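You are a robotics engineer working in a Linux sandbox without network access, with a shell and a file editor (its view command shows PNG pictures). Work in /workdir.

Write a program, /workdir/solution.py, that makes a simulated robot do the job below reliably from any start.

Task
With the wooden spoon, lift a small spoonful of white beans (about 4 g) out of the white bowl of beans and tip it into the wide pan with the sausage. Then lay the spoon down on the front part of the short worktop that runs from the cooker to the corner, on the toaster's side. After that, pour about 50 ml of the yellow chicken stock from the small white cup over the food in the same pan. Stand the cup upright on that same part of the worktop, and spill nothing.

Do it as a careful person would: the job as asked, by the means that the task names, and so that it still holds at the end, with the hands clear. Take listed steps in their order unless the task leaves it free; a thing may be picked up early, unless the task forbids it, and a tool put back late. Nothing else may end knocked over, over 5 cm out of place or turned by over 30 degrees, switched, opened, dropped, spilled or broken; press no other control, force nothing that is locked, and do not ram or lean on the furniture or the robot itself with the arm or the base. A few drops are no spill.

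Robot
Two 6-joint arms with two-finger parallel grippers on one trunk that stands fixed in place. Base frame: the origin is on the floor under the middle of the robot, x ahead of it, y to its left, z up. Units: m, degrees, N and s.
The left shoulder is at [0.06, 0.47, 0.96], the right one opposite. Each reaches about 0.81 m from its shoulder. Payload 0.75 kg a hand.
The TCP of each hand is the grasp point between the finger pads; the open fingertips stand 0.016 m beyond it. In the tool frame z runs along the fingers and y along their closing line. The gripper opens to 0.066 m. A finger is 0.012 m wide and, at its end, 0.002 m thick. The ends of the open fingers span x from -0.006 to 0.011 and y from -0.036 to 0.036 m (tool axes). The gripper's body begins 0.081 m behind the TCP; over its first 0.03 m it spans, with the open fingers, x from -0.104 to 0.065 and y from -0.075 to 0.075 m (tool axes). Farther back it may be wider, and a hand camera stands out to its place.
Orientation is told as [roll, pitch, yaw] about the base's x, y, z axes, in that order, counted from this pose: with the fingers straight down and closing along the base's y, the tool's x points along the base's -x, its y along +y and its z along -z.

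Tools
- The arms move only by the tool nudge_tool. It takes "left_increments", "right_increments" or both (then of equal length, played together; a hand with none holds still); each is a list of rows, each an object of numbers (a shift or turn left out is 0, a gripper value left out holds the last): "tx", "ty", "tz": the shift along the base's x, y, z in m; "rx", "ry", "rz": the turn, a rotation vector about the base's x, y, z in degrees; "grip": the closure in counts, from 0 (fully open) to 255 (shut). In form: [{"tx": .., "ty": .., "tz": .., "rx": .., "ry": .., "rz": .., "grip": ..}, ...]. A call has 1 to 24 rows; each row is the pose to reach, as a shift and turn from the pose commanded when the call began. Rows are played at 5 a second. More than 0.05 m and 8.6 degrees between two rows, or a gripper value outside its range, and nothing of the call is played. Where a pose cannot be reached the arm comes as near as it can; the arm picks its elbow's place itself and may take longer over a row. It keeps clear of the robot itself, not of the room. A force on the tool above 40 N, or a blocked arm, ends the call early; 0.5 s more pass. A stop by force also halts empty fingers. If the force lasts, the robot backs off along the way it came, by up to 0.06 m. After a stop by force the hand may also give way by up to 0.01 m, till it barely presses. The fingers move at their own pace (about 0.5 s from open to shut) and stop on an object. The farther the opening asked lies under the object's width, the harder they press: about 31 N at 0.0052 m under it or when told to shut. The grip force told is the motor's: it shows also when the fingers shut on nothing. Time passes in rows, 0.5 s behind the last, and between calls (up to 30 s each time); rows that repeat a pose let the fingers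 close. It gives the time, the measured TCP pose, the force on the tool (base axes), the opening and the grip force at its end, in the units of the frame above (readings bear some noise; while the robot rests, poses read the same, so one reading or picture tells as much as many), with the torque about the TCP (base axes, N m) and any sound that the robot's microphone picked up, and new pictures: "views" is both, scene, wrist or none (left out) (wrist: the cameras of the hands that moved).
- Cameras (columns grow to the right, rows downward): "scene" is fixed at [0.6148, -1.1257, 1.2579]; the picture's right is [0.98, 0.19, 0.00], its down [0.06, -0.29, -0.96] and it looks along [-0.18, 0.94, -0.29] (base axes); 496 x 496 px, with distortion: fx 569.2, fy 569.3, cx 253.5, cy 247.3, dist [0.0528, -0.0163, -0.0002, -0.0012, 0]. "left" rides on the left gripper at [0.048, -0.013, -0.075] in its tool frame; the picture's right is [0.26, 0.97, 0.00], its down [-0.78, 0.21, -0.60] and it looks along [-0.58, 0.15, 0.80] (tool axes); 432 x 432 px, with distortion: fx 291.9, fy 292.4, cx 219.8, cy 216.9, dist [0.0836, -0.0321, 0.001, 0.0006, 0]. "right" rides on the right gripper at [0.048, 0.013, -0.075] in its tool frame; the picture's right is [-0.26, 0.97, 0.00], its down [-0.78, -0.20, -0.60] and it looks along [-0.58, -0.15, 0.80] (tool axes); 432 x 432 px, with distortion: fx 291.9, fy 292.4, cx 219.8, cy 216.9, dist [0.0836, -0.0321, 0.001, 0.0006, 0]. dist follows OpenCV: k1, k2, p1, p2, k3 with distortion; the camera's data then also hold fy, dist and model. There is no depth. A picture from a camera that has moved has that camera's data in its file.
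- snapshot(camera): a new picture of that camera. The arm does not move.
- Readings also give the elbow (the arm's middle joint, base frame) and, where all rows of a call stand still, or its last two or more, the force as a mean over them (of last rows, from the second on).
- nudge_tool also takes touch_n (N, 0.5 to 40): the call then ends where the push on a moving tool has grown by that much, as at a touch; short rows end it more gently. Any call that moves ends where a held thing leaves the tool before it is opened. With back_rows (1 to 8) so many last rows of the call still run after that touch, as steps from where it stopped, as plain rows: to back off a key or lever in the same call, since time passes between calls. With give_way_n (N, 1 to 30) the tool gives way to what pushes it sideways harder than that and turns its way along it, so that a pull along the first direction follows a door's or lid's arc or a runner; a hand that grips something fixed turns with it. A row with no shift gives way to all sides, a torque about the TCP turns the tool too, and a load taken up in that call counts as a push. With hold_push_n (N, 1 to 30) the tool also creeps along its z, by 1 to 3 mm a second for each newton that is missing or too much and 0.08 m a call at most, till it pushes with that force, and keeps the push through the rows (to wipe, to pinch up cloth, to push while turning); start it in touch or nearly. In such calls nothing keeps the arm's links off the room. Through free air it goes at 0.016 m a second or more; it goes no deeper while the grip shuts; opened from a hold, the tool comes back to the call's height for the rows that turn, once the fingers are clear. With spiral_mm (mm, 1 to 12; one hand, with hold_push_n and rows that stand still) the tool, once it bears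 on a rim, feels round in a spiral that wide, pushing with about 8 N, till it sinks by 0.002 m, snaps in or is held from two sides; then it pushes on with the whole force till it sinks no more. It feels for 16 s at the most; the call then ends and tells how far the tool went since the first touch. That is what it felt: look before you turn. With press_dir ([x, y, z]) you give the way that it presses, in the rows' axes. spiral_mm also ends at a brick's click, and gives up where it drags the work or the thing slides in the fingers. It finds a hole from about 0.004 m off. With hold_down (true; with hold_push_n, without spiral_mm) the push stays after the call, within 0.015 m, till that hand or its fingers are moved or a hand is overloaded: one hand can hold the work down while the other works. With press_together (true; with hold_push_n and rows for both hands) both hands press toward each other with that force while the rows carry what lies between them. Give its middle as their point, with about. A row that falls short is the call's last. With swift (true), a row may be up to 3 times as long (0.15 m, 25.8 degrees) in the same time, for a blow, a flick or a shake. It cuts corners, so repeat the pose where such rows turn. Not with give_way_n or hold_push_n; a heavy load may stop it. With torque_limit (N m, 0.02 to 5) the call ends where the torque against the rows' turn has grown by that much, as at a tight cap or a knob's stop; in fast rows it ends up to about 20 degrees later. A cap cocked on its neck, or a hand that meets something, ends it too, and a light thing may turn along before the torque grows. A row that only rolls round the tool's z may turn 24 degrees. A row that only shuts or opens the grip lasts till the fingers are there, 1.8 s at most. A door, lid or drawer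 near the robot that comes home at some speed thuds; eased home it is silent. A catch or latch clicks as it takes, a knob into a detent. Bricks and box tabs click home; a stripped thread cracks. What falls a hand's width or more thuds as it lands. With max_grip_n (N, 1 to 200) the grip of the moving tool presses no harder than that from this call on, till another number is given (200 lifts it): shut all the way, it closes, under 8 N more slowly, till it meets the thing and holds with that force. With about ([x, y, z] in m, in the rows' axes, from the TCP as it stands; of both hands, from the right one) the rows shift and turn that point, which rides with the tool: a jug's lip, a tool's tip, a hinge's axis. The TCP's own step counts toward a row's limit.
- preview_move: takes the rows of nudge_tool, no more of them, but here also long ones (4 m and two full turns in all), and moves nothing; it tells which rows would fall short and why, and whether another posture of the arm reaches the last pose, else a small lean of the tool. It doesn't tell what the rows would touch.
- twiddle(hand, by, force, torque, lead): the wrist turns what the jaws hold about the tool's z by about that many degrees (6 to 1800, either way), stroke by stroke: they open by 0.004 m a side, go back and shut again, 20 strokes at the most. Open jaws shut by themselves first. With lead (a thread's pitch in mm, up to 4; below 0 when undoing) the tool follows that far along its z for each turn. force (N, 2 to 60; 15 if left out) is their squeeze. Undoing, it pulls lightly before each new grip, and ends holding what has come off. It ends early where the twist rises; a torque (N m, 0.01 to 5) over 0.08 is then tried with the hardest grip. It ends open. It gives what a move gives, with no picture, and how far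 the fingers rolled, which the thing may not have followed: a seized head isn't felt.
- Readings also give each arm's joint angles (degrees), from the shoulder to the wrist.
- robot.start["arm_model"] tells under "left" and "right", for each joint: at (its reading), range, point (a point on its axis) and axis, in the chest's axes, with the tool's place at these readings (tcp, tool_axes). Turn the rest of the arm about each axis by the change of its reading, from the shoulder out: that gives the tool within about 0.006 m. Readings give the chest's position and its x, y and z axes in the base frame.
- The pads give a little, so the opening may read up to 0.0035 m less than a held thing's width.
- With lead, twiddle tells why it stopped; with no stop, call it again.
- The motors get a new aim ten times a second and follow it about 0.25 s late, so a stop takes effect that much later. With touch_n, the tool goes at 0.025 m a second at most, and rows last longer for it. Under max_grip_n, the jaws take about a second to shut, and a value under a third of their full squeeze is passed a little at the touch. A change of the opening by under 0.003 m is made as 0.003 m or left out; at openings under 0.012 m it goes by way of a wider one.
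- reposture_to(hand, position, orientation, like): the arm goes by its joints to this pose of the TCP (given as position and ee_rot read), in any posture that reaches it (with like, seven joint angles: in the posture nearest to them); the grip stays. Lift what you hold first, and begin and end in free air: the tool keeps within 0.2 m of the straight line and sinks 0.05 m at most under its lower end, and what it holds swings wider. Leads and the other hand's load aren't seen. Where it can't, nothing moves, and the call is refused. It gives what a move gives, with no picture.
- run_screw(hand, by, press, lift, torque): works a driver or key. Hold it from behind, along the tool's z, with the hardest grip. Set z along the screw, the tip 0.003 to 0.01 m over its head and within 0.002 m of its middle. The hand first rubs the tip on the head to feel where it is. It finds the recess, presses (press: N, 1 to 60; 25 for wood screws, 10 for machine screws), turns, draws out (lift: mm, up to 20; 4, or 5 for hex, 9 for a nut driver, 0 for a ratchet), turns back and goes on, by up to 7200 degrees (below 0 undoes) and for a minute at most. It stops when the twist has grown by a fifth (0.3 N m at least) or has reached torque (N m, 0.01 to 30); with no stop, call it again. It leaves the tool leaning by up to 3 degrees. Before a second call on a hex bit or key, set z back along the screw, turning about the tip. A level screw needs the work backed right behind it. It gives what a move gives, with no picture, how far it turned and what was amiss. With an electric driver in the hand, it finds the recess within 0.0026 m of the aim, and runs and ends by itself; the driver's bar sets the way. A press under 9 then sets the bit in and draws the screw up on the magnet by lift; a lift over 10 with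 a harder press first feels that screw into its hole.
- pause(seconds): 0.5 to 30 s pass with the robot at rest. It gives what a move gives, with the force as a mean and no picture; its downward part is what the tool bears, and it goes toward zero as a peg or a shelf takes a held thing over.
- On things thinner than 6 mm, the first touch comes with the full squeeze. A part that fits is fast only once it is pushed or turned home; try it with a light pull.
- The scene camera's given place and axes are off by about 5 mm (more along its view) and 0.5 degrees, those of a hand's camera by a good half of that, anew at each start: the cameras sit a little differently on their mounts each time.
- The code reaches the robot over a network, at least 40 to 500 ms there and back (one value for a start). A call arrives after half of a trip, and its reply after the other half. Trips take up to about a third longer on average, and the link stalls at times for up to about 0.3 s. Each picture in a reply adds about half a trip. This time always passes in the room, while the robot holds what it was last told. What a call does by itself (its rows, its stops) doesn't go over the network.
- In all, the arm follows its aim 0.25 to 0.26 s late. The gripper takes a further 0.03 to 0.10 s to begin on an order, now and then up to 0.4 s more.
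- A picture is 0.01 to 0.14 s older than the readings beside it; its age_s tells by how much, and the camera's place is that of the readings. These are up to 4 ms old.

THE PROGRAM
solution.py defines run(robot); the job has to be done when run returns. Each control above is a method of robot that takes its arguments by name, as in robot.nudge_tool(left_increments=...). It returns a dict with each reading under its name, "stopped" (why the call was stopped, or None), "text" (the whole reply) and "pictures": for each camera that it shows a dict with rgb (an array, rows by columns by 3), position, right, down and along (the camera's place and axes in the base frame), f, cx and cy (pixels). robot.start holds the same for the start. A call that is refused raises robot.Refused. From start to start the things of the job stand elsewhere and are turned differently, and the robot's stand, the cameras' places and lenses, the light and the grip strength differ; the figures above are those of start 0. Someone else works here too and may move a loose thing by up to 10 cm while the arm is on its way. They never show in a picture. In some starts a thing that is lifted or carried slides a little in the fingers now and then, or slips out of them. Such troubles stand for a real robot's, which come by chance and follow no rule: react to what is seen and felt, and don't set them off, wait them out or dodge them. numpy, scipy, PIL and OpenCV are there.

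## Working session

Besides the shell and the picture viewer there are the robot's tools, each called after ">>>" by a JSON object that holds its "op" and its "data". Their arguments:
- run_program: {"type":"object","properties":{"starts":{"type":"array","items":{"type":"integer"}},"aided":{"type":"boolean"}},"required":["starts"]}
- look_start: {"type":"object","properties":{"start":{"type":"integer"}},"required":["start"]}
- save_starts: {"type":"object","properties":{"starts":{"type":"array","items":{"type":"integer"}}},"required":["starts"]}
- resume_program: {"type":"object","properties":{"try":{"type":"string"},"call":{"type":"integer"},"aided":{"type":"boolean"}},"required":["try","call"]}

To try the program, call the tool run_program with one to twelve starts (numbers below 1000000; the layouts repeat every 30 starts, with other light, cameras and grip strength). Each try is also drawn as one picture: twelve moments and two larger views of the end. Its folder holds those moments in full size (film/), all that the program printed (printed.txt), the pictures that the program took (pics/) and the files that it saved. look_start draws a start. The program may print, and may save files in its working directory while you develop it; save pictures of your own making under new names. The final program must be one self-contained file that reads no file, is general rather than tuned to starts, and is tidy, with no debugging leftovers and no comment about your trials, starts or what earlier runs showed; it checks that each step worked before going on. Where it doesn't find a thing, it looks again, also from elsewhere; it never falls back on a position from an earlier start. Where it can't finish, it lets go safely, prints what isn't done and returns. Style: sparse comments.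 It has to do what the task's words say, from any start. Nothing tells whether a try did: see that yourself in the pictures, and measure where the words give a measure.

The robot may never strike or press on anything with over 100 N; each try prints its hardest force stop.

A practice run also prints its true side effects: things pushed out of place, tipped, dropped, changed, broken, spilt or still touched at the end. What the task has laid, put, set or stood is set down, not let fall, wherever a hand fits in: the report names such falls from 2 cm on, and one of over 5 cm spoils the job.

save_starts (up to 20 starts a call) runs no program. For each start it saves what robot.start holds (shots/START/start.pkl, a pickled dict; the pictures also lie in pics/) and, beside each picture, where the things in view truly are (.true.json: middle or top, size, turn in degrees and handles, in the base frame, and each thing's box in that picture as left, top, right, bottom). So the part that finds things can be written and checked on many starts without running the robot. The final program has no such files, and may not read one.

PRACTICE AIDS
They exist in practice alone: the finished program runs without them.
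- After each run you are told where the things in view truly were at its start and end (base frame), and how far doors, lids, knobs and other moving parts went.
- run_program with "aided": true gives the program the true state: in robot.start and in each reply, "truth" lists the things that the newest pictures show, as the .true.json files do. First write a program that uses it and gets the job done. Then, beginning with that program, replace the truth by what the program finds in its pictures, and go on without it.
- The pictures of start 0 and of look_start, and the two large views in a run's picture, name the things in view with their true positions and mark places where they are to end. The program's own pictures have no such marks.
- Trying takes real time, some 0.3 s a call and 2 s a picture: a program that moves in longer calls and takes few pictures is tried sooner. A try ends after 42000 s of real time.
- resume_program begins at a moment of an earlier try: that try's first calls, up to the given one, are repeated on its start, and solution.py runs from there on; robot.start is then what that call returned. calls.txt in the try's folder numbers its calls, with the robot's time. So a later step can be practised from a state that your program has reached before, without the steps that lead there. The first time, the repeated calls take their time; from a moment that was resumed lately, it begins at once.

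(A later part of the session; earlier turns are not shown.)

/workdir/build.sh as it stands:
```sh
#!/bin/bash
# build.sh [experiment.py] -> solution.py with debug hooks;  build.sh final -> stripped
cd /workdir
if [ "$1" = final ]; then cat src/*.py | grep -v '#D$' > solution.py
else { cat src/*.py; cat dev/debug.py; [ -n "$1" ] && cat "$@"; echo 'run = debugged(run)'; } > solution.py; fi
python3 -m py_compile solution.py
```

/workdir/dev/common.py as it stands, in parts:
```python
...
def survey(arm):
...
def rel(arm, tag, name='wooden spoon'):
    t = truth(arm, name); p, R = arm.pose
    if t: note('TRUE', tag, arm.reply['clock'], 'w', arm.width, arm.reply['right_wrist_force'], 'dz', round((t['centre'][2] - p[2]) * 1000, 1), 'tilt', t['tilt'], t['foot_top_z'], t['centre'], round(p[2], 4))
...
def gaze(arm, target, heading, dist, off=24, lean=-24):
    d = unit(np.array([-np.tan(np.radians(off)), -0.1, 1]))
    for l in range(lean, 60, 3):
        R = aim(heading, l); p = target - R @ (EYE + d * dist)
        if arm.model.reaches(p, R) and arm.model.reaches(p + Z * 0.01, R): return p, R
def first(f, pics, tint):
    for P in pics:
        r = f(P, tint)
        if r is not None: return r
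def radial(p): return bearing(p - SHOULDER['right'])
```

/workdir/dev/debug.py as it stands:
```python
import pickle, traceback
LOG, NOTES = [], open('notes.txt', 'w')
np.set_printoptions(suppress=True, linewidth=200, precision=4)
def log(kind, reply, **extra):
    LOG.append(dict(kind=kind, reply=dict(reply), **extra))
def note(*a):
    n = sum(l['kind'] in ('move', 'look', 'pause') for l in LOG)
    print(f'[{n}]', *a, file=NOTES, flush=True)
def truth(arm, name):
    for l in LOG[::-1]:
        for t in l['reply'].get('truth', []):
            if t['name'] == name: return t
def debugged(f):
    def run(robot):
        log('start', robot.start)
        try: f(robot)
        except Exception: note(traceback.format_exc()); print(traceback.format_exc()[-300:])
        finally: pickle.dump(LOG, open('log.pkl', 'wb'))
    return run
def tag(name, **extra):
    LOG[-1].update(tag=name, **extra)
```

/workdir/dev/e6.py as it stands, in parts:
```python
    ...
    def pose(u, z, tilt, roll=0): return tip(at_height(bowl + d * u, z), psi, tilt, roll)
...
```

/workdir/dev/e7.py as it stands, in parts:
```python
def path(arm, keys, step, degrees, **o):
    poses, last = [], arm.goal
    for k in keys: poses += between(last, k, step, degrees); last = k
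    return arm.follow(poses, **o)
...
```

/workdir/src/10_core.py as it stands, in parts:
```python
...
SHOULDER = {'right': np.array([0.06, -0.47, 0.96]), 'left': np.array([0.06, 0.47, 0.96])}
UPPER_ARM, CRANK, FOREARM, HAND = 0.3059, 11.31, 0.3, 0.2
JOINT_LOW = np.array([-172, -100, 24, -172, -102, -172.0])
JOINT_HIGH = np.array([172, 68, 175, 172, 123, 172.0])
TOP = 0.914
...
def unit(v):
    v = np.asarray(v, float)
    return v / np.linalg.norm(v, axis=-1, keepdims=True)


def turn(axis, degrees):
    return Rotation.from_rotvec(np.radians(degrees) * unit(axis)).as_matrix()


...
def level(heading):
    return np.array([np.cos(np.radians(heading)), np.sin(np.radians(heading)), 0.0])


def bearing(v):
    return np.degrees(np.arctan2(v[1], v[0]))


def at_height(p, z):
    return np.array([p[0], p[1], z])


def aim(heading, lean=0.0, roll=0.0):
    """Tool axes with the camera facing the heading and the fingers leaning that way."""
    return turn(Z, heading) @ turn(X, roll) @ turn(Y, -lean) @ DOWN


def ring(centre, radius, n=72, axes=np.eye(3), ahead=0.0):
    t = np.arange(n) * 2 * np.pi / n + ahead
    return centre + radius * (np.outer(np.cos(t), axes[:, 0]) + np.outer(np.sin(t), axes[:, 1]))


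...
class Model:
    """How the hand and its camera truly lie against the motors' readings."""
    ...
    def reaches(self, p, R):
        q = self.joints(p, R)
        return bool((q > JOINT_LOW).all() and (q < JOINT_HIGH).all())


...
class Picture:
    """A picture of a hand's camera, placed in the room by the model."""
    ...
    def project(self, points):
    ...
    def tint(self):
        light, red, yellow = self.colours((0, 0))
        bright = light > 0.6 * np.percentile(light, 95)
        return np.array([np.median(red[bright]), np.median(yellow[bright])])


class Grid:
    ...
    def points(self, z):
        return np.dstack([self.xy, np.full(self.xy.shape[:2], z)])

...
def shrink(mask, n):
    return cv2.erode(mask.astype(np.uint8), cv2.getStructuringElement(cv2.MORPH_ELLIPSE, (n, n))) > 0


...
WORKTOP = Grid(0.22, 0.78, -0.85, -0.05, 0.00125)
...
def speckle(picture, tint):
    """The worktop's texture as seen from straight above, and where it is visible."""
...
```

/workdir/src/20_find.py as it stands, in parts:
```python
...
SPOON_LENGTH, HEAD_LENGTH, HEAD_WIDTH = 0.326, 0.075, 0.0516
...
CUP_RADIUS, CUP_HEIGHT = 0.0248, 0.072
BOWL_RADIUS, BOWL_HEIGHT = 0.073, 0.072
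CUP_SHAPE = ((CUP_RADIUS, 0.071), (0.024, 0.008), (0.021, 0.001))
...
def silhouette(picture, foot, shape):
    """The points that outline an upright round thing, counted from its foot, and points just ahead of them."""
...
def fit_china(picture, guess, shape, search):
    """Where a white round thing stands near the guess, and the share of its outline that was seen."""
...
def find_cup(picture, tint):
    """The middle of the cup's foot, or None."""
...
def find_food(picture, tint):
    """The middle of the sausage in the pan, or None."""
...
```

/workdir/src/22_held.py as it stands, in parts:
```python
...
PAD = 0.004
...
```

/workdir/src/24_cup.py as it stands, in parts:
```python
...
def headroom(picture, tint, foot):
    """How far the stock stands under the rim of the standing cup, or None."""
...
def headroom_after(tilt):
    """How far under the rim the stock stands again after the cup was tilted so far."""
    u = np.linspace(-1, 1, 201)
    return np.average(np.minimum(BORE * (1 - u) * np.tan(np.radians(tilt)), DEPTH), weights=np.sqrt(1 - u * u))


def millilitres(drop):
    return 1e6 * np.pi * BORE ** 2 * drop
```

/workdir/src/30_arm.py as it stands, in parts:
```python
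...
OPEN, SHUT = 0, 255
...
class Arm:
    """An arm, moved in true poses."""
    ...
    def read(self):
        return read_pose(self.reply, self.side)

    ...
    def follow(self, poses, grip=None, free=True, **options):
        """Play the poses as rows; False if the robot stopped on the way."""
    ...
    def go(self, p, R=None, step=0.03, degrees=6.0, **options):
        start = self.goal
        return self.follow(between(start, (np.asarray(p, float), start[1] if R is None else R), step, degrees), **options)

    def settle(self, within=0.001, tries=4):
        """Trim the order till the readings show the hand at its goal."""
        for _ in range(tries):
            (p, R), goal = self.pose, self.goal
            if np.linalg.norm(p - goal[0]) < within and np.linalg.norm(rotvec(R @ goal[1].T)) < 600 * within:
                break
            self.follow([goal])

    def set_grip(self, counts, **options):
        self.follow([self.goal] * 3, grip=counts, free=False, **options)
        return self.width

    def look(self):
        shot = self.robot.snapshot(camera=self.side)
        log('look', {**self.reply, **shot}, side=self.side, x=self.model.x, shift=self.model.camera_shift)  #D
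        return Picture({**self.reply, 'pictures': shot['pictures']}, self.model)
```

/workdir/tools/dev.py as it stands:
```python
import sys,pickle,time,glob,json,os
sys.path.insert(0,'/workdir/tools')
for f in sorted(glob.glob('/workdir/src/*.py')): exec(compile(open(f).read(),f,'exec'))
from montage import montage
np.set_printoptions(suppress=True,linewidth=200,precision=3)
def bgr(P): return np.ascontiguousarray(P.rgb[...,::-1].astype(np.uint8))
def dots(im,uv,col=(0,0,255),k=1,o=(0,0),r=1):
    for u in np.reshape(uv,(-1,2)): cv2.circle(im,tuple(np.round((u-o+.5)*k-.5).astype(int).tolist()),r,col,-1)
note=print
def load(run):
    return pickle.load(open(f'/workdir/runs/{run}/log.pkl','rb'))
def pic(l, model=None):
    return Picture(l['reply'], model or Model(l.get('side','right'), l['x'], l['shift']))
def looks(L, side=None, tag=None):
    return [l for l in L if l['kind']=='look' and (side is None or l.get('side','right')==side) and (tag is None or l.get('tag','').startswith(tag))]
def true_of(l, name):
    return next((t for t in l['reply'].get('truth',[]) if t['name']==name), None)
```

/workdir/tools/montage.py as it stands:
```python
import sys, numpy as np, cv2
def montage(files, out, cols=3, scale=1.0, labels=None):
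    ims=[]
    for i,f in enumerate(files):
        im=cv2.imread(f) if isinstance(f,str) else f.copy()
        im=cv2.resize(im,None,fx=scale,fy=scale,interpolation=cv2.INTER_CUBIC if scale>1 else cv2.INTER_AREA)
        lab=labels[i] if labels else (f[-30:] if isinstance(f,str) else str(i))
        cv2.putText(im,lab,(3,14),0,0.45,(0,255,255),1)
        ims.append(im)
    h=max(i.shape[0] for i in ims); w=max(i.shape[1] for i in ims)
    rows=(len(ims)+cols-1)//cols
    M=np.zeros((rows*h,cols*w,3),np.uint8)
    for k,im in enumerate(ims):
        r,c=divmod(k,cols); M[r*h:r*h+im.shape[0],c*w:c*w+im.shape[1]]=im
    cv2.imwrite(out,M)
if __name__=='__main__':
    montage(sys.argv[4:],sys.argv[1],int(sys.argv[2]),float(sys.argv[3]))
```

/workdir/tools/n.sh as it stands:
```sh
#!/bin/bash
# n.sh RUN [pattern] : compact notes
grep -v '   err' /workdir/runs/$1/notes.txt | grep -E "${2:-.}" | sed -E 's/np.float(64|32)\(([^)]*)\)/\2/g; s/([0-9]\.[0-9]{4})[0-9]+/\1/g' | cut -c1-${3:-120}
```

```bash
cd /workdir && cat > dev/e8.py <<'E'
def run(robot):
    arm = Arm(robot, 'right'); left = Arm(robot, 'left')
    left.go([0.30, 0.20, 1.22], aim(-90, 80), 0.04, 8)
    arm.go([0.30, -0.05, 1.15], aim(80, 80), 0.04, 8); arm.set_grip(100); left.look(); tag('hand', hand=arm.pose)
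    arm.go([0.30, -0.12, 1.05], aim(60, 0), 0.04, 8); left.look(); tag('hand', hand=arm.pose)
    arm.go([0.30, -0.12, 1.05], aim(0, 0), 0.04, 8); left.look(); tag('hand', hand=arm.pose)
    arm.go([0.30, -0.12, 1.05], aim(-80, 0), 0.04, 8); left.look(); tag('hand', hand=arm.pose)
E
./build.sh dev/common.py dev/e8.py
```

```text
(no output)
```

>>> {"op": "run_program", "data": {"starts": [0], "aided": true}}

```text
start 0: the program ran to its end; ended at 19 s after 10 calls; force stops 0; side effects: none; picture: runs/012_start0/film.png
truly, at the start (base frame, m): wooden spoon middle [0.402, -0.352, 0.92], turned 93.0 degrees; bean bowl middle [0.532, -0.484, 0.95], turned 83.0 degrees; saute pan middle [0.455, 0.054, 0.967], turned -154.0 degrees; short worktop top [0.52, -0.39, 0.914], turned -90.0 degrees; small white cup middle [0.509, -0.331, 0.95], turned -128.0 degrees; phone middle [0.425, 0.695, 0.918], turned -72.0 degrees
truly, at the end (base frame, m): wooden spoon middle [0.402, -0.352, 0.92], turned 93.0 degrees; bean bowl middle [0.532, -0.484, 0.95], turned 83.0 degrees; saute pan middle [0.455, 0.054, 0.967], turned -154.0 degrees; small white cup middle [0.509, -0.331, 0.95], turned -128.0 degrees; salt pig middle [0.701, -0.249, 0.973], turned -108.0 degrees
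```

```bash
cd /workdir && python3 - <<'E'
exec(open('tools/dev.py').read())
L=load('012_start0')
ims=[]
for l in looks(L,'left'):
    P=pic(l); im=(255*(bgr(P)/255.)**0.5).astype(np.uint8); p,R=l['hand']
    im=cv2.resize(im,None,fx=1.5,fy=1.5)
    for z in (-0.081,-0.111):
        c=np.array([[-.104,-.075,z],[.065,-.075,z],[.065,.075,z],[-.104,.075,z]])
        cv2.polylines(im,[(P.project(p+c@R.T)*1.5).astype(np.int32)],True,(0,0,255),1)
    dots(im,P.project(p)*1.5,(0,255,0),r=3)
    ims.append(im[::-1,::-1].copy())
montage(ims,'view/a.png',2,1)
E
```

```text
(no output)
```

View /workdir/view/a.png

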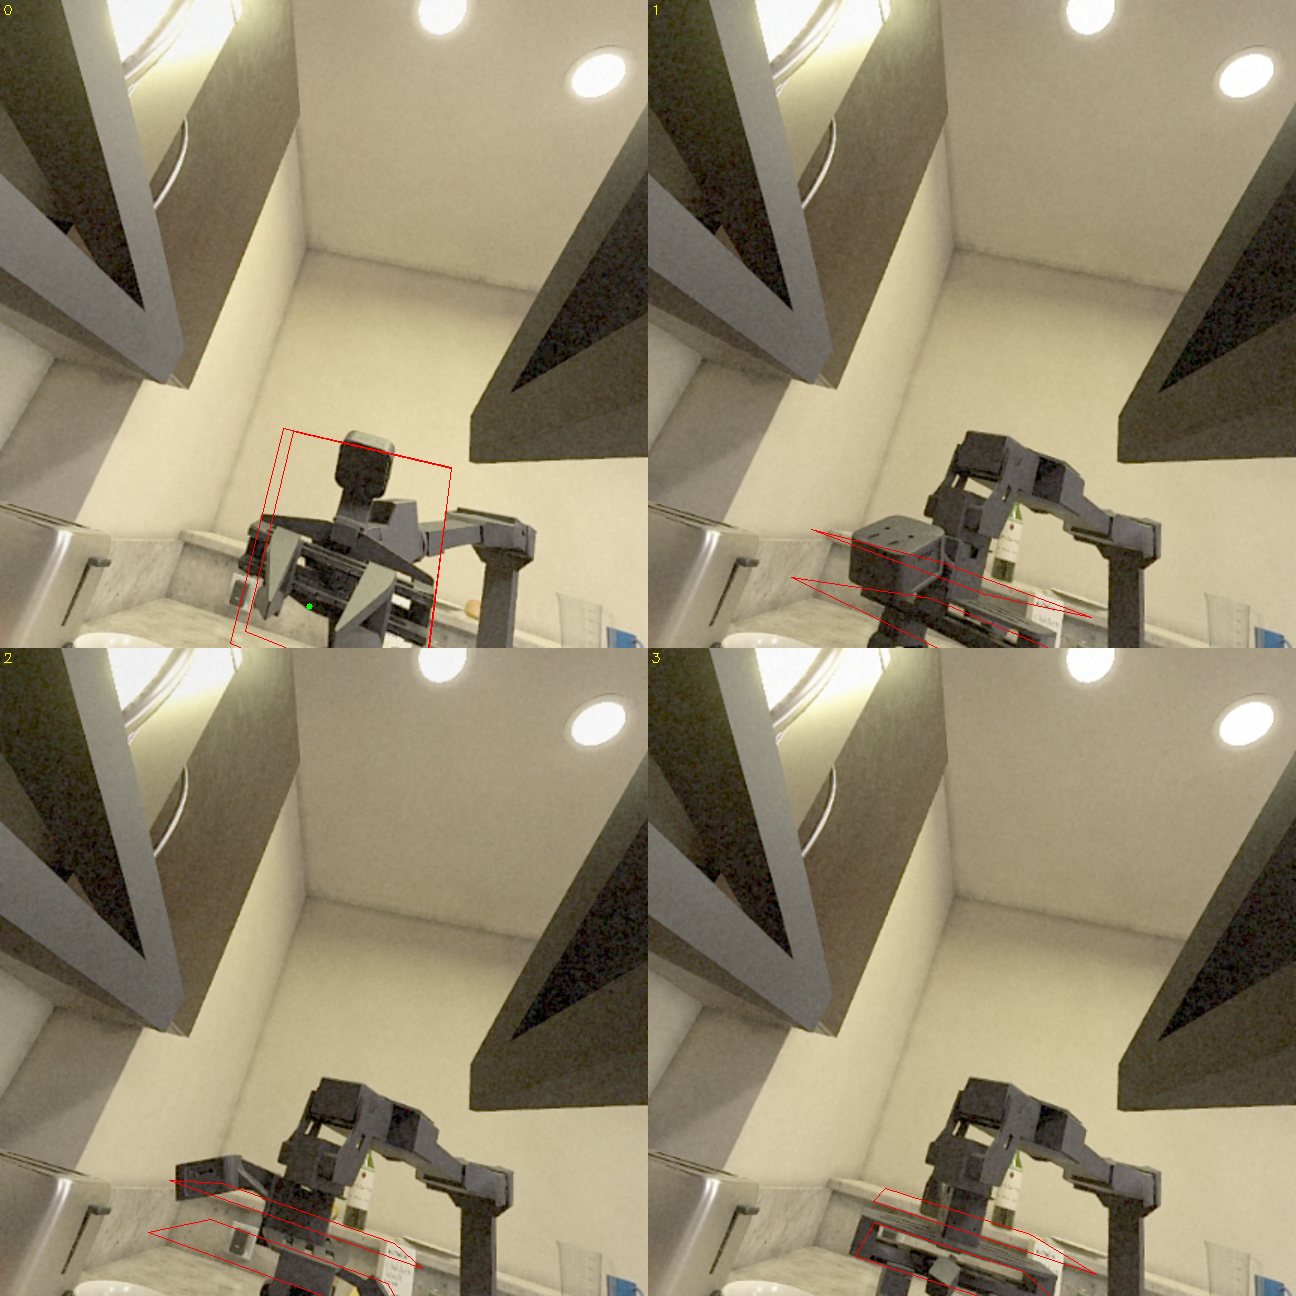

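```bash
cd /workdir
cat > /tmp/pourgeo.py <<'E'
exec(open('tools/dev.py').read())
import itertools
JOINT_LOW[2]=50
M=Model('right')
def box(xs,ys,zs): return np.array(list(itertools.product(xs,ys,zs)))
PTS=np.vstack([box((-.027,.027),(-.077,-.04,0,.04,.077),(-.081,-.111)),box((-.11,-.06),(-.025,.025),(-.1,-.155)),box((.067,),(-.005,.033),(-.07,-.11)),box((-.03,.03),(-.03,.03),(-.14,-.17,-.2,-.23))])
def plan(lean,deep,hb,phi,psi,rlip,a=52):
    R0=aim(0,lean); cross=np.array([PAD,0,-deep])
    out=[]
    for t in (0,30,45,60,75):
        H=turn(Z,a+psi); pdir=level(a+psi+phi); T=turn(np.cross(Z,pdir),t)
        z=max(0.955+0.072*np.cos(np.radians(t)),0.985) if t else 1.07
        lip=at_height(SHOULDER['right']+level(a)*rlip,z)
        rim=lip-T@pdir*CUP_RADIUS; R=T@H@R0
        p=rim-T@Z*hb-R@cross
        if not M.reaches(p,R): return None
        out.append((p+PTS@R.T)[:,2].min())
    return np.array(out)
for lean in (45,55,65,75):
  for deep in (0.02,):
    for phi in (-90,-75,-60,-45,60,75,90):
        best=None
        for psi in range(-60,61,10):
            for r in np.arange(0.76,0.55,-0.005):
                o=plan(lean,deep,0.022,phi,psi,r)
                if o is not None:
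                    if best is None or r>best[0]: best=(r,psi,o)
                    break
        print(lean,phi,best and ('%.3f'%best[0],best[1],best[2]))
E
python3 /tmp/pourgeo.py
```

```text
45 -90 ('0.655', 10, array([1.039, 0.995, 0.972, 0.948, 0.936]))
45 -75 ('0.650', -10, array([1.039, 1.004, 0.985, 0.964, 0.953]))
45 -60 ('0.635', -20, array([1.039, 1.015, 1.001, 0.983, 0.966]))
45 -45 ('0.615', -40, array([1.039, 1.028, 1.018, 1.   , 0.982]))
45 60 ('0.635', 20, array([1.039, 1.008, 1.001, 0.983, 0.966]))
45 75 ('0.650', 10, array([1.039, 0.997, 0.985, 0.964, 0.953]))
45 90 ('0.655', -10, array([1.039, 0.986, 0.972, 0.948, 0.936]))
55 -90 ('0.680', 0, array([1.025, 0.986, 0.965, 0.943, 0.933]))
55 -75 ('0.680', -10, array([1.025, 0.996, 0.978, 0.959, 0.951]))
55 -60 ('0.660', -20, array([1.025, 1.007, 0.994, 0.979, 0.97 ]))
55 -45 ('0.635', -40, array([1.025, 1.016, 1.012, 1.001, 0.988]))
55 60 ('0.660', 20, array([1.025, 0.996, 0.994, 0.979, 0.97 ]))
55 75 ('0.680', 10, array([1.025, 0.985, 0.978, 0.959, 0.951]))
55 90 ('0.680', -10, array([1.025, 0.974, 0.965, 0.943, 0.933]))
65 -90 ('0.705', 0, array([1.012, 0.976, 0.957, 0.937, 0.93 ]))
65 -75 ('0.705', -10, array([1.012, 0.986, 0.971, 0.954, 0.949]))
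65 -60 ('0.680', -20, array([1.012, 0.995, 0.987, 0.974, 0.972]))
65 -45 ('0.655', -40, array([1.012, 1.003, 1.005, 0.997, 0.993]))
65 60 ('0.680', 20, array([1.012, 0.983, 0.987, 0.974, 0.972]))
65 75 ('0.705', 10, array([1.012, 0.973, 0.971, 0.954, 0.949]))
65 90 ('0.705', -10, array([1.012, 0.963, 0.957, 0.937, 0.93 ]))
75 -90 ('0.725', 0, array([1.   , 0.967, 0.949, 0.932, 0.927]))
75 -75 ('0.720', -10, array([1.   , 0.975, 0.963, 0.948, 0.946]))
75 -60 ('0.700', -20, array([1.   , 0.983, 0.979, 0.969, 0.969]))
75 -45 ('0.665', -40, array([1.   , 0.99 , 0.997, 0.991, 0.993]))
75 60 ('0.700', 20, array([1.   , 0.971, 0.977, 0.969, 0.969]))
75 75 ('0.720', 10, array([1.   , 0.962, 0.963, 0.948, 0.946]))
75 90 ('0.725', -10, array([1.   , 0.953, 0.949, 0.932, 0.927]))
```

```bash
cd /workdir && sed -i 's/JOINT_LOW = np.array(\[-172, -100, 24,/JOINT_LOW = np.array([-172, -100, 48,/' src/10_core.py && cat > src/26_room.py <<'E'


# ---------------------------------------------------------------- keeping clear

PAN_RADIUS, PAN_RIM, FOOD_TOP = 0.157, 0.99, 0.946


def box(xs, ys, zs):
    return np.stack(np.meshgrid(xs, ys, zs), -1).reshape(-1, 3)


BODY = np.vstack([box((-0.027, 0.027), np.linspace(-0.077, 0.077, 9), (-0.081, -0.111)),
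                  box((-0.11, -0.06), (-0.025, 0.025), (-0.1, -0.155)),
                  box((0.035, 0.067), (-0.005, 0.033), (-0.07, -0.11)),
                  box((-0.03, 0.03), (-0.03, 0.03), np.linspace(-0.13, -0.23, 5))])


def hand_points(pose, opening):
    fingers = [box((-0.006 - 0.15 * back, 0.011 + 0.1 * back), np.array([-1, 1]) * (opening / 2 + 0.003 + 0.3 * back),
                   0.016 - back) for back in np.linspace(0, 0.09, 7)]
    return pose[0] + np.vstack([BODY, *fingers]) @ pose[1].T


def gap(beside, above):
    """The distance to a solid, from the distances beside and above it."""
    return np.where((beside > 0) & (above > 0), np.hypot(beside, above), np.maximum(beside, above))


def find_edges(pictures, tint):
    """The worktop's front edge (x) and its edge at the cooker (y), or None."""
    stone = shrink(np.max([speckle(picture, tint)[1] for picture in pictures], 0) > 0, 9)
    xy = WORKTOP.xy[stone]
    middle = xy[(xy[:, 1] > -0.55) & (xy[:, 1] < -0.25)]
    if len(middle) < 5000:
        return None
    front = np.percentile(middle[:, 0], 0.5) - 0.011
    return front, np.percentile(xy[xy[:, 0] < front + 0.2, 1], 99.8) + 0.011


class Room:
    """Where things were last seen."""

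    def __init__(self, front, side):
        self.front, self.side = front, side
        self.bowl = self.cup = self.spoon = self.pan = None

    def clearance(self, points, skip=()):
        """The least distance of the points from the worktop and the things, but for those named."""
        x, y, z = points.T
        gaps = {'top': z - TOP, 'back': gap(np.maximum(self.front + 0.275 - x, y - self.side + 0.03), z - 1.11)}
        for name, radius, height in (('bowl', BOWL_RADIUS, BOWL_HEIGHT), ('cup', CUP_RADIUS, CUP_HEIGHT)):
            if getattr(self, name) is not None:
                gaps[name] = gap(np.linalg.norm((points - getattr(self, name))[:, :2], axis=1) - radius, z - TOP - height)
        if self.spoon is not None:
            head, way = self.spoon
            along = np.clip((points - head) @ way, HEAD_LENGTH / 2 - SPOON_LENGTH, 0.012)
            off = np.linalg.norm((points - head - along[:, None] * way)[:, :2], axis=1)
            gaps['spoon'] = gap(off - np.where(along > -0.02, HEAD_WIDTH / 2, 0.007), z - TOP - 0.015)
        if self.pan is not None:
            dx, dy, _ = (points - self.pan).T
            r = np.hypot(dx, dy)
            handles = np.max([PAN_RADIUS - r, r - 0.47, 0.82 * np.abs(dy) - 0.57 * np.abs(dx)], 0)
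            gaps['pan'] = np.min([gap(np.abs(r - PAN_RADIUS + 0.003) - 0.014, z - PAN_RIM), gap(r - PAN_RADIUS, z - FOOD_TOP),
                                  gap(handles, z - np.interp(r, (0.16, 0.3), (0.995, 1.02)))], 0)
        return min(g.min() for name, g in gaps.items() if name not in skip)
E
python3 - <<'E'
exec(open('/workdir/tools/dev.py').read())
for r in ['011_start2','011_start4','010_start3','010_start7','008_start0']:
    L=load(r); ls=looks(L,'right','survey') or looks(L)[:6]
    last=[l for l in L if 'x' in l and l.get('side','right')=='right'][-1]; M=Model('right',last['x'],last['shift'])
    ps=[Picture(L[0]['reply'],M)]+[pic(l,M) for l in ls]
    print(r,np.round(find_edges(ps,ps[0].tint()),3))
E
```

```text
011_start2 [ 0.295 -0.13 ]
011_start4 [ 0.297 -0.192]
010_start3 [ 0.293 -0.152]
010_start7 [ 0.293 -0.137]
008_start0 [ 0.345 -0.14 ]
```

```bash
cd /workdir && python3 - <<'E'
exec(open('/workdir/tools/dev.py').read())
ims=[]
for r in ['011_start2','010_start3','008_start0']:
    L=load(r); ls=looks(L,'right','survey') or looks(L)[:6]
    last=[l for l in L if 'x' in l and l.get('side','right')=='right'][-1]; M=Model('right',last['x'],last['shift'])
    ps=[Picture(L[0]['reply'],M)]+[pic(l,M) for l in ls]; tint=ps[0].tint()
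    n=np.sum([speckle(p,tint)[1] for p in ps],0)
    im=cv2.applyColorMap((n*36).astype(np.uint8),cv2.COLORMAP_JET)
    sx=0.05*(r=='008_start0')
    c=lambda x,y:(int((x-0.22)/0.00125),int((y+0.85)/0.00125))
    cv2.rectangle(im,c(0.32+sx,-0.63),c(0.62+sx,-0.15),(255,255,255),1)
    ims.append(im)
montage(ims,'view/a.png',3,0.8)
E
```

```text
(no output)
```

View /workdir/view/a.png

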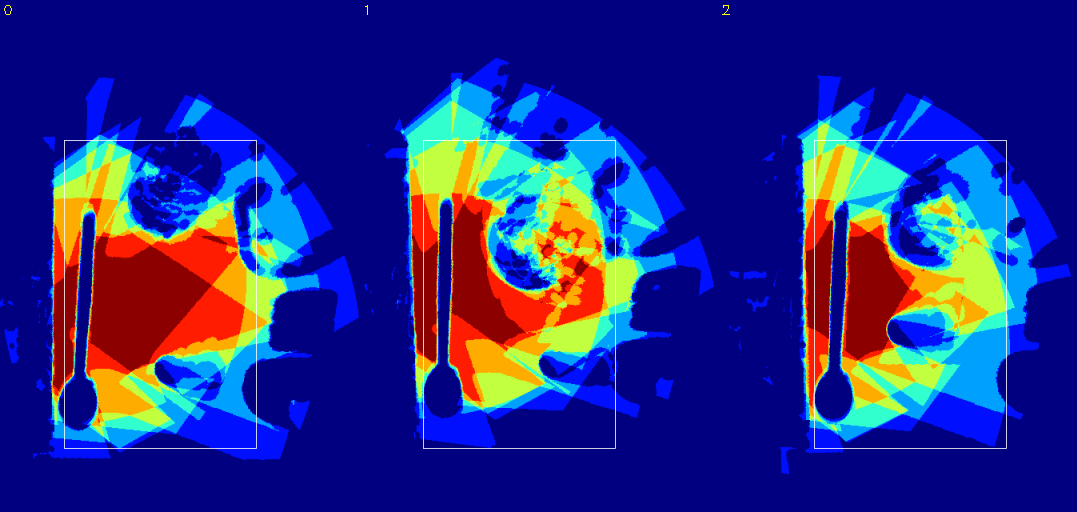

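```bash
cd /workdir && cat > dev/e9.py <<'E'
import random, json
CUP_GRIP = 0.022, 0.018
def cup_grip(foot, heading, lean):
    R = aim(heading, lean)
    return foot + Z * (CUP_HEIGHT - CUP_GRIP[0]) - R @ [PAD, 0, -CUP_GRIP[1]], R
def back_off(pose, by): return pose[0] - pose[1][:, 2] * by, pose[1]
def plan_cup_grip(arm, room, foot):
    best = None
    for lean in (55, 48, 40, 30):
        for heading in range(-90, 111, 5):
            g = cup_grip(foot, heading, lean)
            poses = [g, back_off(g, 0.035), back_off(g, 0.07), (g[0] + Z * 0.1, g[1])]
            if not all(arm.model.reaches(*p) for p in poses): continue
            c = min(room.clearance(hand_points(p, 0.066), ('cup', 'top')) for p in poses)
            score = min(c, 0.022) - 0.0003 * (55 - lean) - 0.00005 * abs(heading - radial(foot))
            if best is None or score > best[0]: best = score, heading, lean, c
    note('grip plan', best)
    return best[1:3]
CUP_POINTS = np.vstack([ring(Z * h, CUP_RADIUS, 16) for h in (0.002, 0.036, CUP_HEIGHT)])
def run(robot):
    V = json.load(open('/workdir/dev/variant.json'))
    V = {k: random.SystemRandom().choice(v) for k, v in V.items()}; note('VARIANT', V); print(V)
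    arm = Arm(robot, 'right'); left = Arm(robot, 'left')
    pics, tint = survey(arm)
    arm.go([0.33, -0.2, 1.15], aim(45, -5), 0.04, 8); pics.append(arm.look()); tag('edge')
    arm.go([0.33, -0.08, 1.16], aim(45, 18), 0.04, 8); pics.append(arm.look()); tag('pan')
    room = Room(*find_edges(pics, tint))
    room.pan = pan = find_food(pics[-1], tint); note('pan', pan, room.front, room.side)
    room.cup = cup = first(find_cup, pics, tint); room.bowl = first(find_bowl, pics, tint); room.spoon = first(find_spoon, pics, tint)
    def level_of(cup):
        arm.go(*gaze(arm, cup + Z * 0.05, radial(cup), 0.19, lean=-5), 0.04, 8); P = arm.look(); tag('cup')
        c = find_cup(P, tint); note('cup', c); cup = cup if c is None else c
        return cup, headroom(P, tint, cup)
    for _ in range(4):
        c, h0 = level_of(cup); d = np.linalg.norm(c - cup); cup = c
        if _ and d < 0.003: break
    heading, lean = plan_cup_grip(arm, room, cup)
    g = cup_grip(cup, heading, lean)
    arm.go(*back_off(g, 0.1), 0.04, 8); arm.go(*back_off(g, 0.07)); arm.settle(0.002); P = arm.look(); tag('hover', cup=cup); note('hover', fit_china(P, cup, CUP_SHAPE, 0.03), cup)
    arm.go(*back_off(g, 0.01), 0.02); arm.go(*g); arm.settle(0.0015); P = arm.look(); tag('straddle', cup=cup); rel(arm, 'open', 'small white cup')
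    arm.set_grip(SHUT); rel(arm, 'grip', 'small white cup'); arm.look(); tag('held', cup=cup)
    p, Rt = arm.pose
    off, Rc = Rt.T @ (cup - p), Rt.T
    def at(foot, C): Rt = C @ Rc.T; return foot - Rt @ off, Rt
    def held(name): rel(arm, name, 'small white cup'); arm.look(); tag('held')
    arm.go(g[0] + Z * 0.02, step=0.01); held('lift'); arm.go(g[0] + Z * 0.11, step=0.02); held('up')
    up = arm.goal
    final = brentq(lambda t: headroom_after(t) - h0 - 50 / millilitres(1), 30, 89)
    a = radial(pan)
    def tilted(t, spot, z):
        pdir = level(a + V['psi'] + V['phi']); T = turn(np.cross(Z, pdir), t) @ turn(Z, a + V['psi'] - heading)
        return at(at_height(spot, z) - turn(np.cross(Z, pdir), t) @ (pdir * CUP_RADIUS + Z * CUP_HEIGHT), T)
    def lowest(t, spot):
        for z in np.arange(0.975, 1.09, 0.002):
            pose = tilted(t, spot, z)
            pts = np.vstack([hand_points(pose, 0.045), pose[0] + (off + CUP_POINTS @ Rc.T) @ pose[1].T])
            if room.clearance(pts, ('cup',)) > 0.012: break
        return z + V['extra']
    tilts = np.r_[0, 12, np.linspace(24, final, int((final - 24) / V['rate']) + 1)]
    for back in np.arange(V['back'], 0.15, 0.005):
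        spot = pan - level(a) * back + level(a + V['psi'] + V['phi']) * V['ahead']
        zs = [lowest(t, spot) for t in tilts]; poses = [tilted(t, spot, z) for t, z in zip(tilts, zs)]
        if all(arm.model.reaches(*p) for p in poses) and arm.model.reaches(*tilted(0, spot, 1.085)): break
    note('POUR', 'h0', h0, 'final', final, 'back', back, 'z', np.round(zs[2::4], 3), zs[-1])
    R = aim(bearing(spot - SHOULDER['left']) - 10, 15); left.go(at_height(spot, 0.96) - R @ ([0.05, -0.013, -0.073] + unit([-0.45, 0.1, 1]) * 0.36), R, 0.04, 8)
    path(arm, [tilted(0, spot, 1.085)], 0.02, 4); held('pan'); left.look(); tag('pour')
    path(arm, poses[:3], 0.012, 4); held('ready'); left.look(); tag('pour')
    arm.follow(poses[3:]); rel(arm, 'poured', 'small white cup'); left.look(); tag('pour'); arm.settle(0.003, 1); robot.pause(seconds=1.5); held('full'); left.look(); tag('pour')
    path(arm, poses[::-4] + [poses[0], tilted(0, spot, 1.085)], 0.02, 6); held('upright'); left.look(); tag('pour')
    path(arm, [up, (g[0] + Z * 0.02, g[1])], 0.025, 6); held('back')
    arm.go(*g, 0.005, free=False); rel(arm, 'down', 'small white cup'); arm.set_grip(OPEN); rel(arm, 'free', 'small white cup')
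    arm.go(*back_off(g, 0.1), 0.02)
    cup, h1 = level_of(cup)
    note('RESULT', final, h0, h1, headroom_after(final), h1 and millilitres(h1 - h0))
E
echo '{"psi":[-20],"phi":[-60],"extra":[0],"rate":[2.0],"back":[0.0],"ahead":[0.0]}' > dev/variant.json; ./build.sh dev/common.py dev/e9.py
```

```text
(no output)
```

>>> {"op": "run_program", "data": {"starts": [2,4,0,1], "aided": true}}

```text
start 2: the program ran to its end; ended at 58 s after 41 calls; force stops 0; side effects: small cup is still touched; picture: runs/013_start2/film.png
truly, at the start (base frame, m): wooden spoon middle [0.352, -0.352, 0.92], turned 93.0 degrees; bean bowl middle [0.478, -0.553, 0.95], turned -88.0 degrees; saute pan middle [0.405, 0.054, 0.967], turned -154.0 degrees; short worktop top [0.47, -0.39, 0.914], turned -90.0 degrees; small white cup middle [0.493, -0.28, 0.95], turned -60.0 degrees; phone middle [0.375, 0.695, 0.918], turned -72.0 degrees; toaster cancel button middle [0.595, -0.468, 0.952], slid to -0.0 (shut 0.0, open 0.002); saucepan middle [0.626, 0.52, 0.992], turned 142.0 degrees; salt pig middle [0.651, -0.249, 0.973], turned -108.0 degrees; toaster browning dial middle [0.583, -0.527, 0.952], turned to 100.0 degrees (shut 0.0, open 250.0)
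truly, at the end (base frame, m): wooden spoon middle [0.352, -0.352, 0.92], turned 93.0 degrees; bean bowl middle [0.478, -0.553, 0.95], turned -88.0 degrees; saute pan middle [0.405, 0.054, 0.967], turned -154.0 degrees; short worktop top [0.47, -0.39, 0.914], turned -90.0 degrees; small white cup middle [0.502, -0.276, 1.08], turned -61.0 degrees; salt pig middle [0.651, -0.249, 0.973], turned -108.0 degrees; cube salt shaker middle [0.676, -0.333, 0.933], turned -86.0 degrees; cube pepper shaker middle [0.68, -0.372, 0.933], turned -81.0 degrees; toaster cancel button middle [0.595, -0.468, 0.952], slid to -0.0 (shut 0.0, open 0.002); toaster browning dial middle [0.583, -0.527, 0.952], turned to 100.0 degrees (shut 0.0, open 250.0); gadget drawer middle [0.521, -0.368, 0.786], slid to 0.0 (shut 0.0, open 0.38); toaster lever middle [0.696, -0.512, 1.04], slid to -0.0 (shut 0.0, open 0.076); oil bottle stopper middle [0.805, -0.212, 1.14], turned -90.0 degrees; oil bottle middle [0.805, -0.212, 1.021], turned -90.0 degrees; toaster middle [0.727, -0.517, 1.009], turned -98.0 degrees; pepper mill middle [0.875, -0.295, 0.995], turned -90.0 degrees
truly, parts that move: toaster cancel button slides from 0 (shut) to 2 (open) mm: -0 at the start, -0 to -0 on the way, -0 at the end; toaster browning dial turns from 0 (shut) to 250 (open) degrees: 100 at the start, 100 to 100 on the way, 100 at the end; gadget drawer slides from 0 (shut) to 380 (open) mm: 0 at the start, 0 to 0 on the way, 0 at the end; toaster lever slides from 0 (shut) to 76 (open) mm: -0 at the start, -0 to -0 on the way, -0 at the end
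{'psi': -20, 'phi': -60, 'extra': 0, 'rate': 2.0, 'back': 0.0, 'ahead': 0.0}
Traceback (most recent call last):
  File "solution.py", line 734, in run
    try: f(robot)
         ~^^^^^^^
  File "solution.py", line 830, in run
    path(arm, [tilted(0, spot, 1.085)], 0.02, 4); held('pan'); left.look(); tag('pour')
    ^^^^
NameError: name 'path' is not defined

start 4: the program ran to its end; ended at 47 s after 34 calls; force stops 0; side effects: small cup is still touched; picture: runs/013_start4/film.png
truly, at the start (base frame, m): wooden spoon middle [0.352, -0.402, 0.92], turned 93.0 degrees; bean bowl middle [0.478, -0.49, 0.95], turned -90.0 degrees; saute pan middle [0.316, -0.006, 0.967], turned -171.0 degrees; short worktop top [0.47, -0.44, 0.914], turned -90.0 degrees; small white cup middle [0.499, -0.281, 0.95], turned -155.0 degrees; phone middle [0.375, 0.645, 0.918], turned -72.0 degrees; saucepan middle [0.626, 0.47, 0.992], turned 142.0 degrees; toaster cancel button middle [0.595, -0.518, 0.952], slid to -0.0 (shut 0.0, open 0.002)
truly, at the end (base frame, m): wooden spoon middle [0.352, -0.402, 0.92], turned 93.0 degrees; bean bowl middle [0.478, -0.49, 0.95], turned -90.0 degrees; saute pan middle [0.316, -0.006, 0.967], turned -171.0 degrees; small white cup middle [0.496, -0.283, 0.958], turned -154.0 degrees; salt pig middle [0.651, -0.299, 0.973], turned -108.0 degrees; cube salt shaker middle [0.676, -0.383, 0.933], turned -86.0 degrees; gadget drawer middle [0.521, -0.418, 0.786], slid to 0.0 (shut 0.0, open 0.38); cube pepper shaker middle [0.68, -0.422, 0.933], turned -81.0 degrees; toaster cancel button middle [0.595, -0.518, 0.952], slid to -0.0 (shut 0.0, open 0.002); oil bottle middle [0.805, -0.262, 1.021], turned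 -90.0 degrees; toaster browning dial middle [0.583, -0.577, 0.952], turned to 100.0 degrees (shut 0.0, open 250.0); oil bottle stopper middle [0.805, -0.262, 1.14], turned -90.0 degrees; toaster lever middle [0.696, -0.562, 1.04], slid to -0.0 (shut 0.0, open 0.076); toaster middle [0.727, -0.567, 1.009], turned -98.0 degrees; microwave time dial middle [0.54, 0.15, 1.487], turned to 0.0 degrees (shut 0.0, open 240.0); front right ring knob middle [0.832, -0.036, 1.135], turned to 0.0 degrees (shut 0.0, open 165.0)
truly, parts that move: toaster cancel button slides from 0 (shut) to 2 (open) mm: -0 at the start, -0 to -0 on the way, -0 at the end; toaster browning dial turns from 0 (shut) to 250 (open) degrees: 100 at the start, 100 to 100 on the way, 100 at the end; gadget drawer slides from 0 (shut) to 380 (open) mm: 0 at the start, 0 to 0 on the way, 0 at the end; toaster lever slides from 0 (shut) to 76 (open) mm: -0 at the start, -0 to -0 on the way, -0 at the end; front right ring knob turns from 0 (shut) to 165 (open) degrees: 0 at the start, 0 to 0 on the way, 0 at the end; microwave time dial turns from 0 (shut) to 240 (open) degrees: 0 at the start, 0 to 0 on the way, 0 at the end
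{'psi': -20, 'phi': -60, 'extra': 0, 'rate': 2.0, 'back': 0.0, 'ahead': 0.0}
Traceback (most recent call last):
  File "solution.py", line 734, in run
    try: f(robot)
         ~^^^^^^^
  File "solution.py", line 830, in run
    path(arm, [tilted(0, spot, 1.085)], 0.02, 4); held('pan'); left.look(); tag('pour')
    ^^^^
NameError: name 'path' is not defined

start 0: the program ran to its end; ended at 43 s after 37 calls; force stops 0; side effects: small cup is still touched; picture: runs/013_start0/film.png
truly, at the start (base frame, m): wooden spoon middle [0.402, -0.352, 0.92], turned 93.0 degrees; bean bowl middle [0.532, -0.484, 0.95], turned 83.0 degrees; saute pan middle [0.455, 0.054, 0.967], turned -154.0 degrees; short worktop top [0.52, -0.39, 0.914], turned -90.0 degrees; small white cup middle [0.509, -0.331, 0.95], turned -128.0 degrees; phone middle [0.425, 0.695, 0.918], turned -72.0 degrees
truly, at the end (base frame, m): wooden spoon middle [0.402, -0.352, 0.92], turned 93.0 degrees; bean bowl middle [0.532, -0.484, 0.95], turned 83.0 degrees; saute pan middle [0.455, 0.054, 0.967], turned -154.0 degrees; small white cup middle [0.504, -0.328, 1.055], turned -127.0 degrees; salt pig middle [0.701, -0.249, 0.973], turned -108.0 degrees; toaster browning dial middle [0.633, -0.527, 0.952], turned to 100.0 degrees (shut 0.0, open 250.0); toaster lever middle [0.746, -0.512, 1.04], slid to -0.0 (shut 0.0, open 0.076); toaster middle [0.777, -0.517, 1.009], turned -98.0 degrees; phone middle [0.425, 0.695, 0.918], turned -72.0 degrees
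truly, parts that move: toaster cancel button slides from 0 (shut) to 2 (open) mm: -0 at the start, -0 to -0 on the way, -0 at the end; toaster browning dial turns from 0 (shut) to 250 (open) degrees: 100 at the start, 100 to 100 on the way, 100 at the end; gadget drawer slides from 0 (shut) to 380 (open) mm: 0 at the start, 0 to 0 on the way, 0 at the end; toaster lever slides from 0 (shut) to 76 (open) mm: -0 at the start, -0 to -0 on the way, -0 at the end
{'psi': -20, 'phi': -60, 'extra': 0, 'rate': 2.0, 'back': 0.0, 'ahead': 0.0}
1] if R is None else R), step, degrees), **options)
           ~~~~~~~~~~~^^^^^^^^^^^^^^^^^^^^^^^^^^^^^^^^^^^^^^^^^^^^^^^^^^^^^^^^^^^^^^^^^^^^^^^^^^^^^^^^^^^^^^^^^^^^^^^^
  File "solution.py", line 673, in follow
    raise Trouble('a pose is out of reach')
<run_path>.Trouble: a pose is out of reach

start 1: the program ran to its end; ended at 29 s after 20 calls; force stops 0; side effects: none; picture: runs/013_start1/film.png
truly, at the start (base frame, m): wooden spoon middle [0.352, -0.352, 0.92], turned 93.0 degrees; bean bowl middle [0.483, -0.343, 0.95], turned 177.0 degrees; saute pan middle [0.405, 0.054, 0.967], turned -154.0 degrees; small white cup middle [0.47, -0.23, 0.95], turned -90.0 degrees; phone middle [0.375, 0.695, 0.918], turned -72.0 degrees; hob light button middle [0.549, 0.525, 1.49], slid to -0.0 (shut 0.0, open 0.002); toaster cancel button middle [0.595, -0.468, 0.952], slid to -0.0 (shut 0.0, open 0.002); salt pig middle [0.651, -0.249, 0.973], turned -108.0 degrees; saucepan middle [0.626, 0.52, 0.992], turned 142.0 degrees; toaster browning dial middle [0.583, -0.527, 0.952], turned to 100.0 degrees (shut 0.0, open 250.0)
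truly, at the end (base frame, m): wooden spoon middle [0.352, -0.352, 0.92], turned 93.0 degrees; bean bowl middle [0.483, -0.343, 0.95], turned 177.0 degrees; saute pan middle [0.405, 0.054, 0.967], turned -154.0 degrees; short worktop top [0.47, -0.39, 0.914], turned -90.0 degrees; small white cup middle [0.47, -0.23, 0.95], turned -90.0 degrees; salt pig middle [0.651, -0.249, 0.973], turned -108.0 degrees; cube salt shaker middle [0.676, -0.333, 0.933], turned -86.0 degrees; cube pepper shaker middle [0.68, -0.372, 0.933], turned -81.0 degrees; toaster browning dial middle [0.583, -0.527, 0.952], turned to 100.0 degrees (shut 0.0, open 250.0); phone middle [0.375, 0.695, 0.918], turned -72.0 degrees; oil bottle middle [0.805, -0.212, 1.021], turned -90.0 degrees; hob light button middle [0.549, 0.525, 1.49], slid to -0.0 (shut 0.0, open 0.002); toaster middle [0.727, -0.517, 1.009], turned -98.0 degrees; saucepan middle [0.626, 0.52, 0.992], turned 142.0 degrees; pepper mill middle [0.875, -0.295, 0.995], turned -90.0 degrees
truly, parts that move: hob light button slides from 0 (shut) to 2 (open) mm: -0 at the start, -0 to -0 on the way, -0 at the end; toaster cancel button slides from 0 (shut) to 2 (open) mm: -0 at the start, -0 to -0 on the way, -0 at the end; toaster browning dial turns from 0 (shut) to 250 (open) degrees: 100 at the start, 100 to 100 on the way, 100 at the end; gadget drawer slides from 0 (shut) to 380 (open) mm: 0 at the start, 0 to 0 on the way, 0 at the end; toaster lever slides from 0 (shut) to 76 (open) mm: -0 at the start, -0 to -0 on the way, -0 at the end; microwave start button slides from 0 (shut) to 2 (open) mm: -0 at the start, -0 to -0 on the way, -0 at the end
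{'psi': -20, 'phi': -60, 'extra': 0, 'rate': 2.0, 'back': 0.0, 'ahead': 0.0}
1] if R is None else R), step, degrees), **options)
           ~~~~~~~~~~~^^^^^^^^^^^^^^^^^^^^^^^^^^^^^^^^^^^^^^^^^^^^^^^^^^^^^^^^^^^^^^^^^^^^^^^^^^^^^^^^^^^^^^^^^^^^^^^^
  File "solution.py", line 673, in follow
    raise Trouble('a pose is out of reach')
<run_path>.Trouble: a pose is out of reach
```

```bash
cd /workdir && for s in 0 1 2 4; do echo == $s; tools/n.sh 013_start$s 'plan|POUR|hover|TRUE|in run|pan |stop' 170 | grep -v 'line 734'; done; grep -A1 'in run' runs/013_start0/notes.txt | tail -1 | cut -c1-200;  grep -A1 'in run' runs/013_start1/notes.txt | tail -1 | cut -c1-200
```

```text
== 0
[16] pan [0.5527 0.0925 0.944 ] 0.3452 -0.1352
[20] grip plan (0.0216, 10, 55, 0.0225)
[24] hover (array([ 0.5357, -0.3293,  0.914 ]), 0.2666) [ 0.5095 -0.3369  0.914 ]
[31] TRUE open 37.6 w 0.0659 [-5.3, -3.7, 1.7] dz -7.4 tilt 0 [0.914, 0.986] [0.509, -0.331, 0.95] 0.9574
[32] TRUE grip 39.3 w 0.0424 [2.9, -0.1, 2.7] dz -8.8 tilt 0 [0.914, 0.986] [0.509, -0.33, 0.95] 0.9588
[34] TRUE lift 40.8 w 0.0424 [4.0, -1.9, -6.6] dz -8.2 tilt 1 [0.926, 0.999] [0.506, -0.333, 0.962] 0.9702
[36] TRUE up 42.9 w 0.0424 [1.8, 0.4, -11.1] dz -8.1 tilt 1 [1.018, 1.092] [0.504, -0.328, 1.055] 1.0631
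[37] POUR h0 0.0157 final 69.2821 back 0.095 z [1.057 1.053 1.047 1.041 1.035 1.027] 1.0230
  File "solution.py", line 829, in run
== 1
[16] pan [0.494  0.0952 0.944 ] 0.2927 -0.1240
[20] grip plan (0.0022, -75, 30, 0.0150)
  File "solution.py", line 803, in run
    arm.go(*back_off(g, 0.1), 0.04, 8); arm.go(*back_off(g, 0.07)); arm.settle(0.002); P = arm.look(); tag('hover', cup=cup); note('hover', fit_china(P, cup, CUP_SHAPE, 0
== 2
[16] pan [0.4911 0.0887 0.944 ] 0.2952 -0.1252
[20] grip plan (0.0219, 25, 55, 0.0371)
[27] hover (array([ 0.4993, -0.2688,  0.914 ]), 0.3222) [ 0.4874 -0.2746  0.914 ]
[28] stopped: None ["right hand out of reach, approached as far as the arm can: row 1 (row 1: the arm can't take that pose from this posture; short by 0.007 m and 0.0 deg
[34] TRUE open 46.9 w 0.0661 [13.1, 7.1, -5.5] dz -3.5 tilt 0 [0.914, 0.986] [0.493, -0.28, 0.95] 0.9535
[35] TRUE grip 48.9 w 0.044 [13.0, 6.6, -0.4] dz -2.8 tilt 0 [0.914, 0.986] [0.492, -0.282, 0.95] 0.9528
[37] stopped: None ["right hand out of reach, approached as far as the arm can: row 2 (row 2: the arm can't take that pose from this posture; short by 0.007 m and 1.0 deg
[37] TRUE lift 50.6 w 0.044 [0.3, 0.9, -13.2] dz -2.8 tilt 2 [0.932, 1.006] [0.492, -0.287, 0.969] 0.9718
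[39] TRUE up 53.0 w 0.044 [0.9, 1.2, -12.8] dz 4.8 tilt 6 [1.041, 1.119] [0.502, -0.276, 1.08] 1.0752
[40] POUR h0 0.0130 final 67.1808 back 0.045 z [1.023 1.019 1.015 1.015 1.015 1.015] 1.0150
  File "solution.py", line 830, in run
== 4
[16] pan [ 0.4224 -0.002   0.944 ] 0.2965 -0.1902
[20] grip plan (0.0219, 20, 55, 0.0257)
[23] hover (array([ 0.5006, -0.2921,  0.914 ]), 0.3777) [ 0.5019 -0.2933  0.914 ]
[27] TRUE open 38.5 w 0.0661 [-4.3, -1.6, 1.0] dz -5.7 tilt 0 [0.914, 0.986] [0.499, -0.281, 0.95] 0.9557
[28] TRUE grip 40.4 w 0.0432 [-7.4, 0.3, 1.9] dz -5.6 tilt 0 [0.914, 0.986] [0.499, -0.282, 0.95] 0.9556
[30] stopped: None ["right hand out of reach, approached as far as the arm can: row 3 (row 3: the arm can't take that pose from this posture; short by 0.005 m and 0.0 deg
[30] TRUE lift 42.3 w 0.0432 [-0.9, 5.4, -6.1] dz -6.3 tilt 1 [0.919, 0.992] [0.495, -0.282, 0.956] 0.9623
[32] stopped: None ["right hand out of reach, approached as far as the arm can: row 1 (row 1: the arm can't take that pose from this posture; short by 0.024 m and 0.0 deg
[32] TRUE up 43.8 w 0.0432 [0.9, 4.8, -6.4] dz -6.5 tilt 1 [0.921, 0.994] [0.496, -0.283, 0.958] 0.9645
[33] POUR h0 0.0135 final 67.5740 back 0.0 z [1.023 1.019 1.013 1.005 0.997 0.987] 0.985
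  File "solution.py", line 830, in run
    R = aim(bearing(spot - SHOULDER['left']) - 10, 15); left.go(at_height(spot, 0.96) - R @ ([0.05, -0.013, -0.073] + unit([-0.45, 0.1, 1]) * 0.36), R, 0.04, 8)
    arm.go(*back_off(g, 0.1), 0.04, 8); arm.go(*back_off(g, 0.07)); arm.settle(0.002); P = arm.look(); tag('hover', cup=cup); note('hover', fit_china(P, cup, CUP_SHAPE, 0.03), cup)
```

```bash
cd /workdir && python3 - <<'E'
exec(open('/workdir/tools/dev.py').read())
ims=[];lab=[]
for r in ['013_start0','013_start2']:
    L=load(r)
    for t,k in (('hover',0),('straddle',0),('held',0),('held',2)):
        l=looks(L,'right',t)[k]; P=pic(l); im=bgr(P)
        if 'cup' in l:
            on,_=silhouette(P,l['cup'],CUP_SHAPE); dots(im,P.project(l['cup']+on))
        ims.append(im[::-1,::-1].copy()); lab.append(t)
montage(ims,'view/a.png',4,0.85,lab)
E
```

```text
(no output)
```

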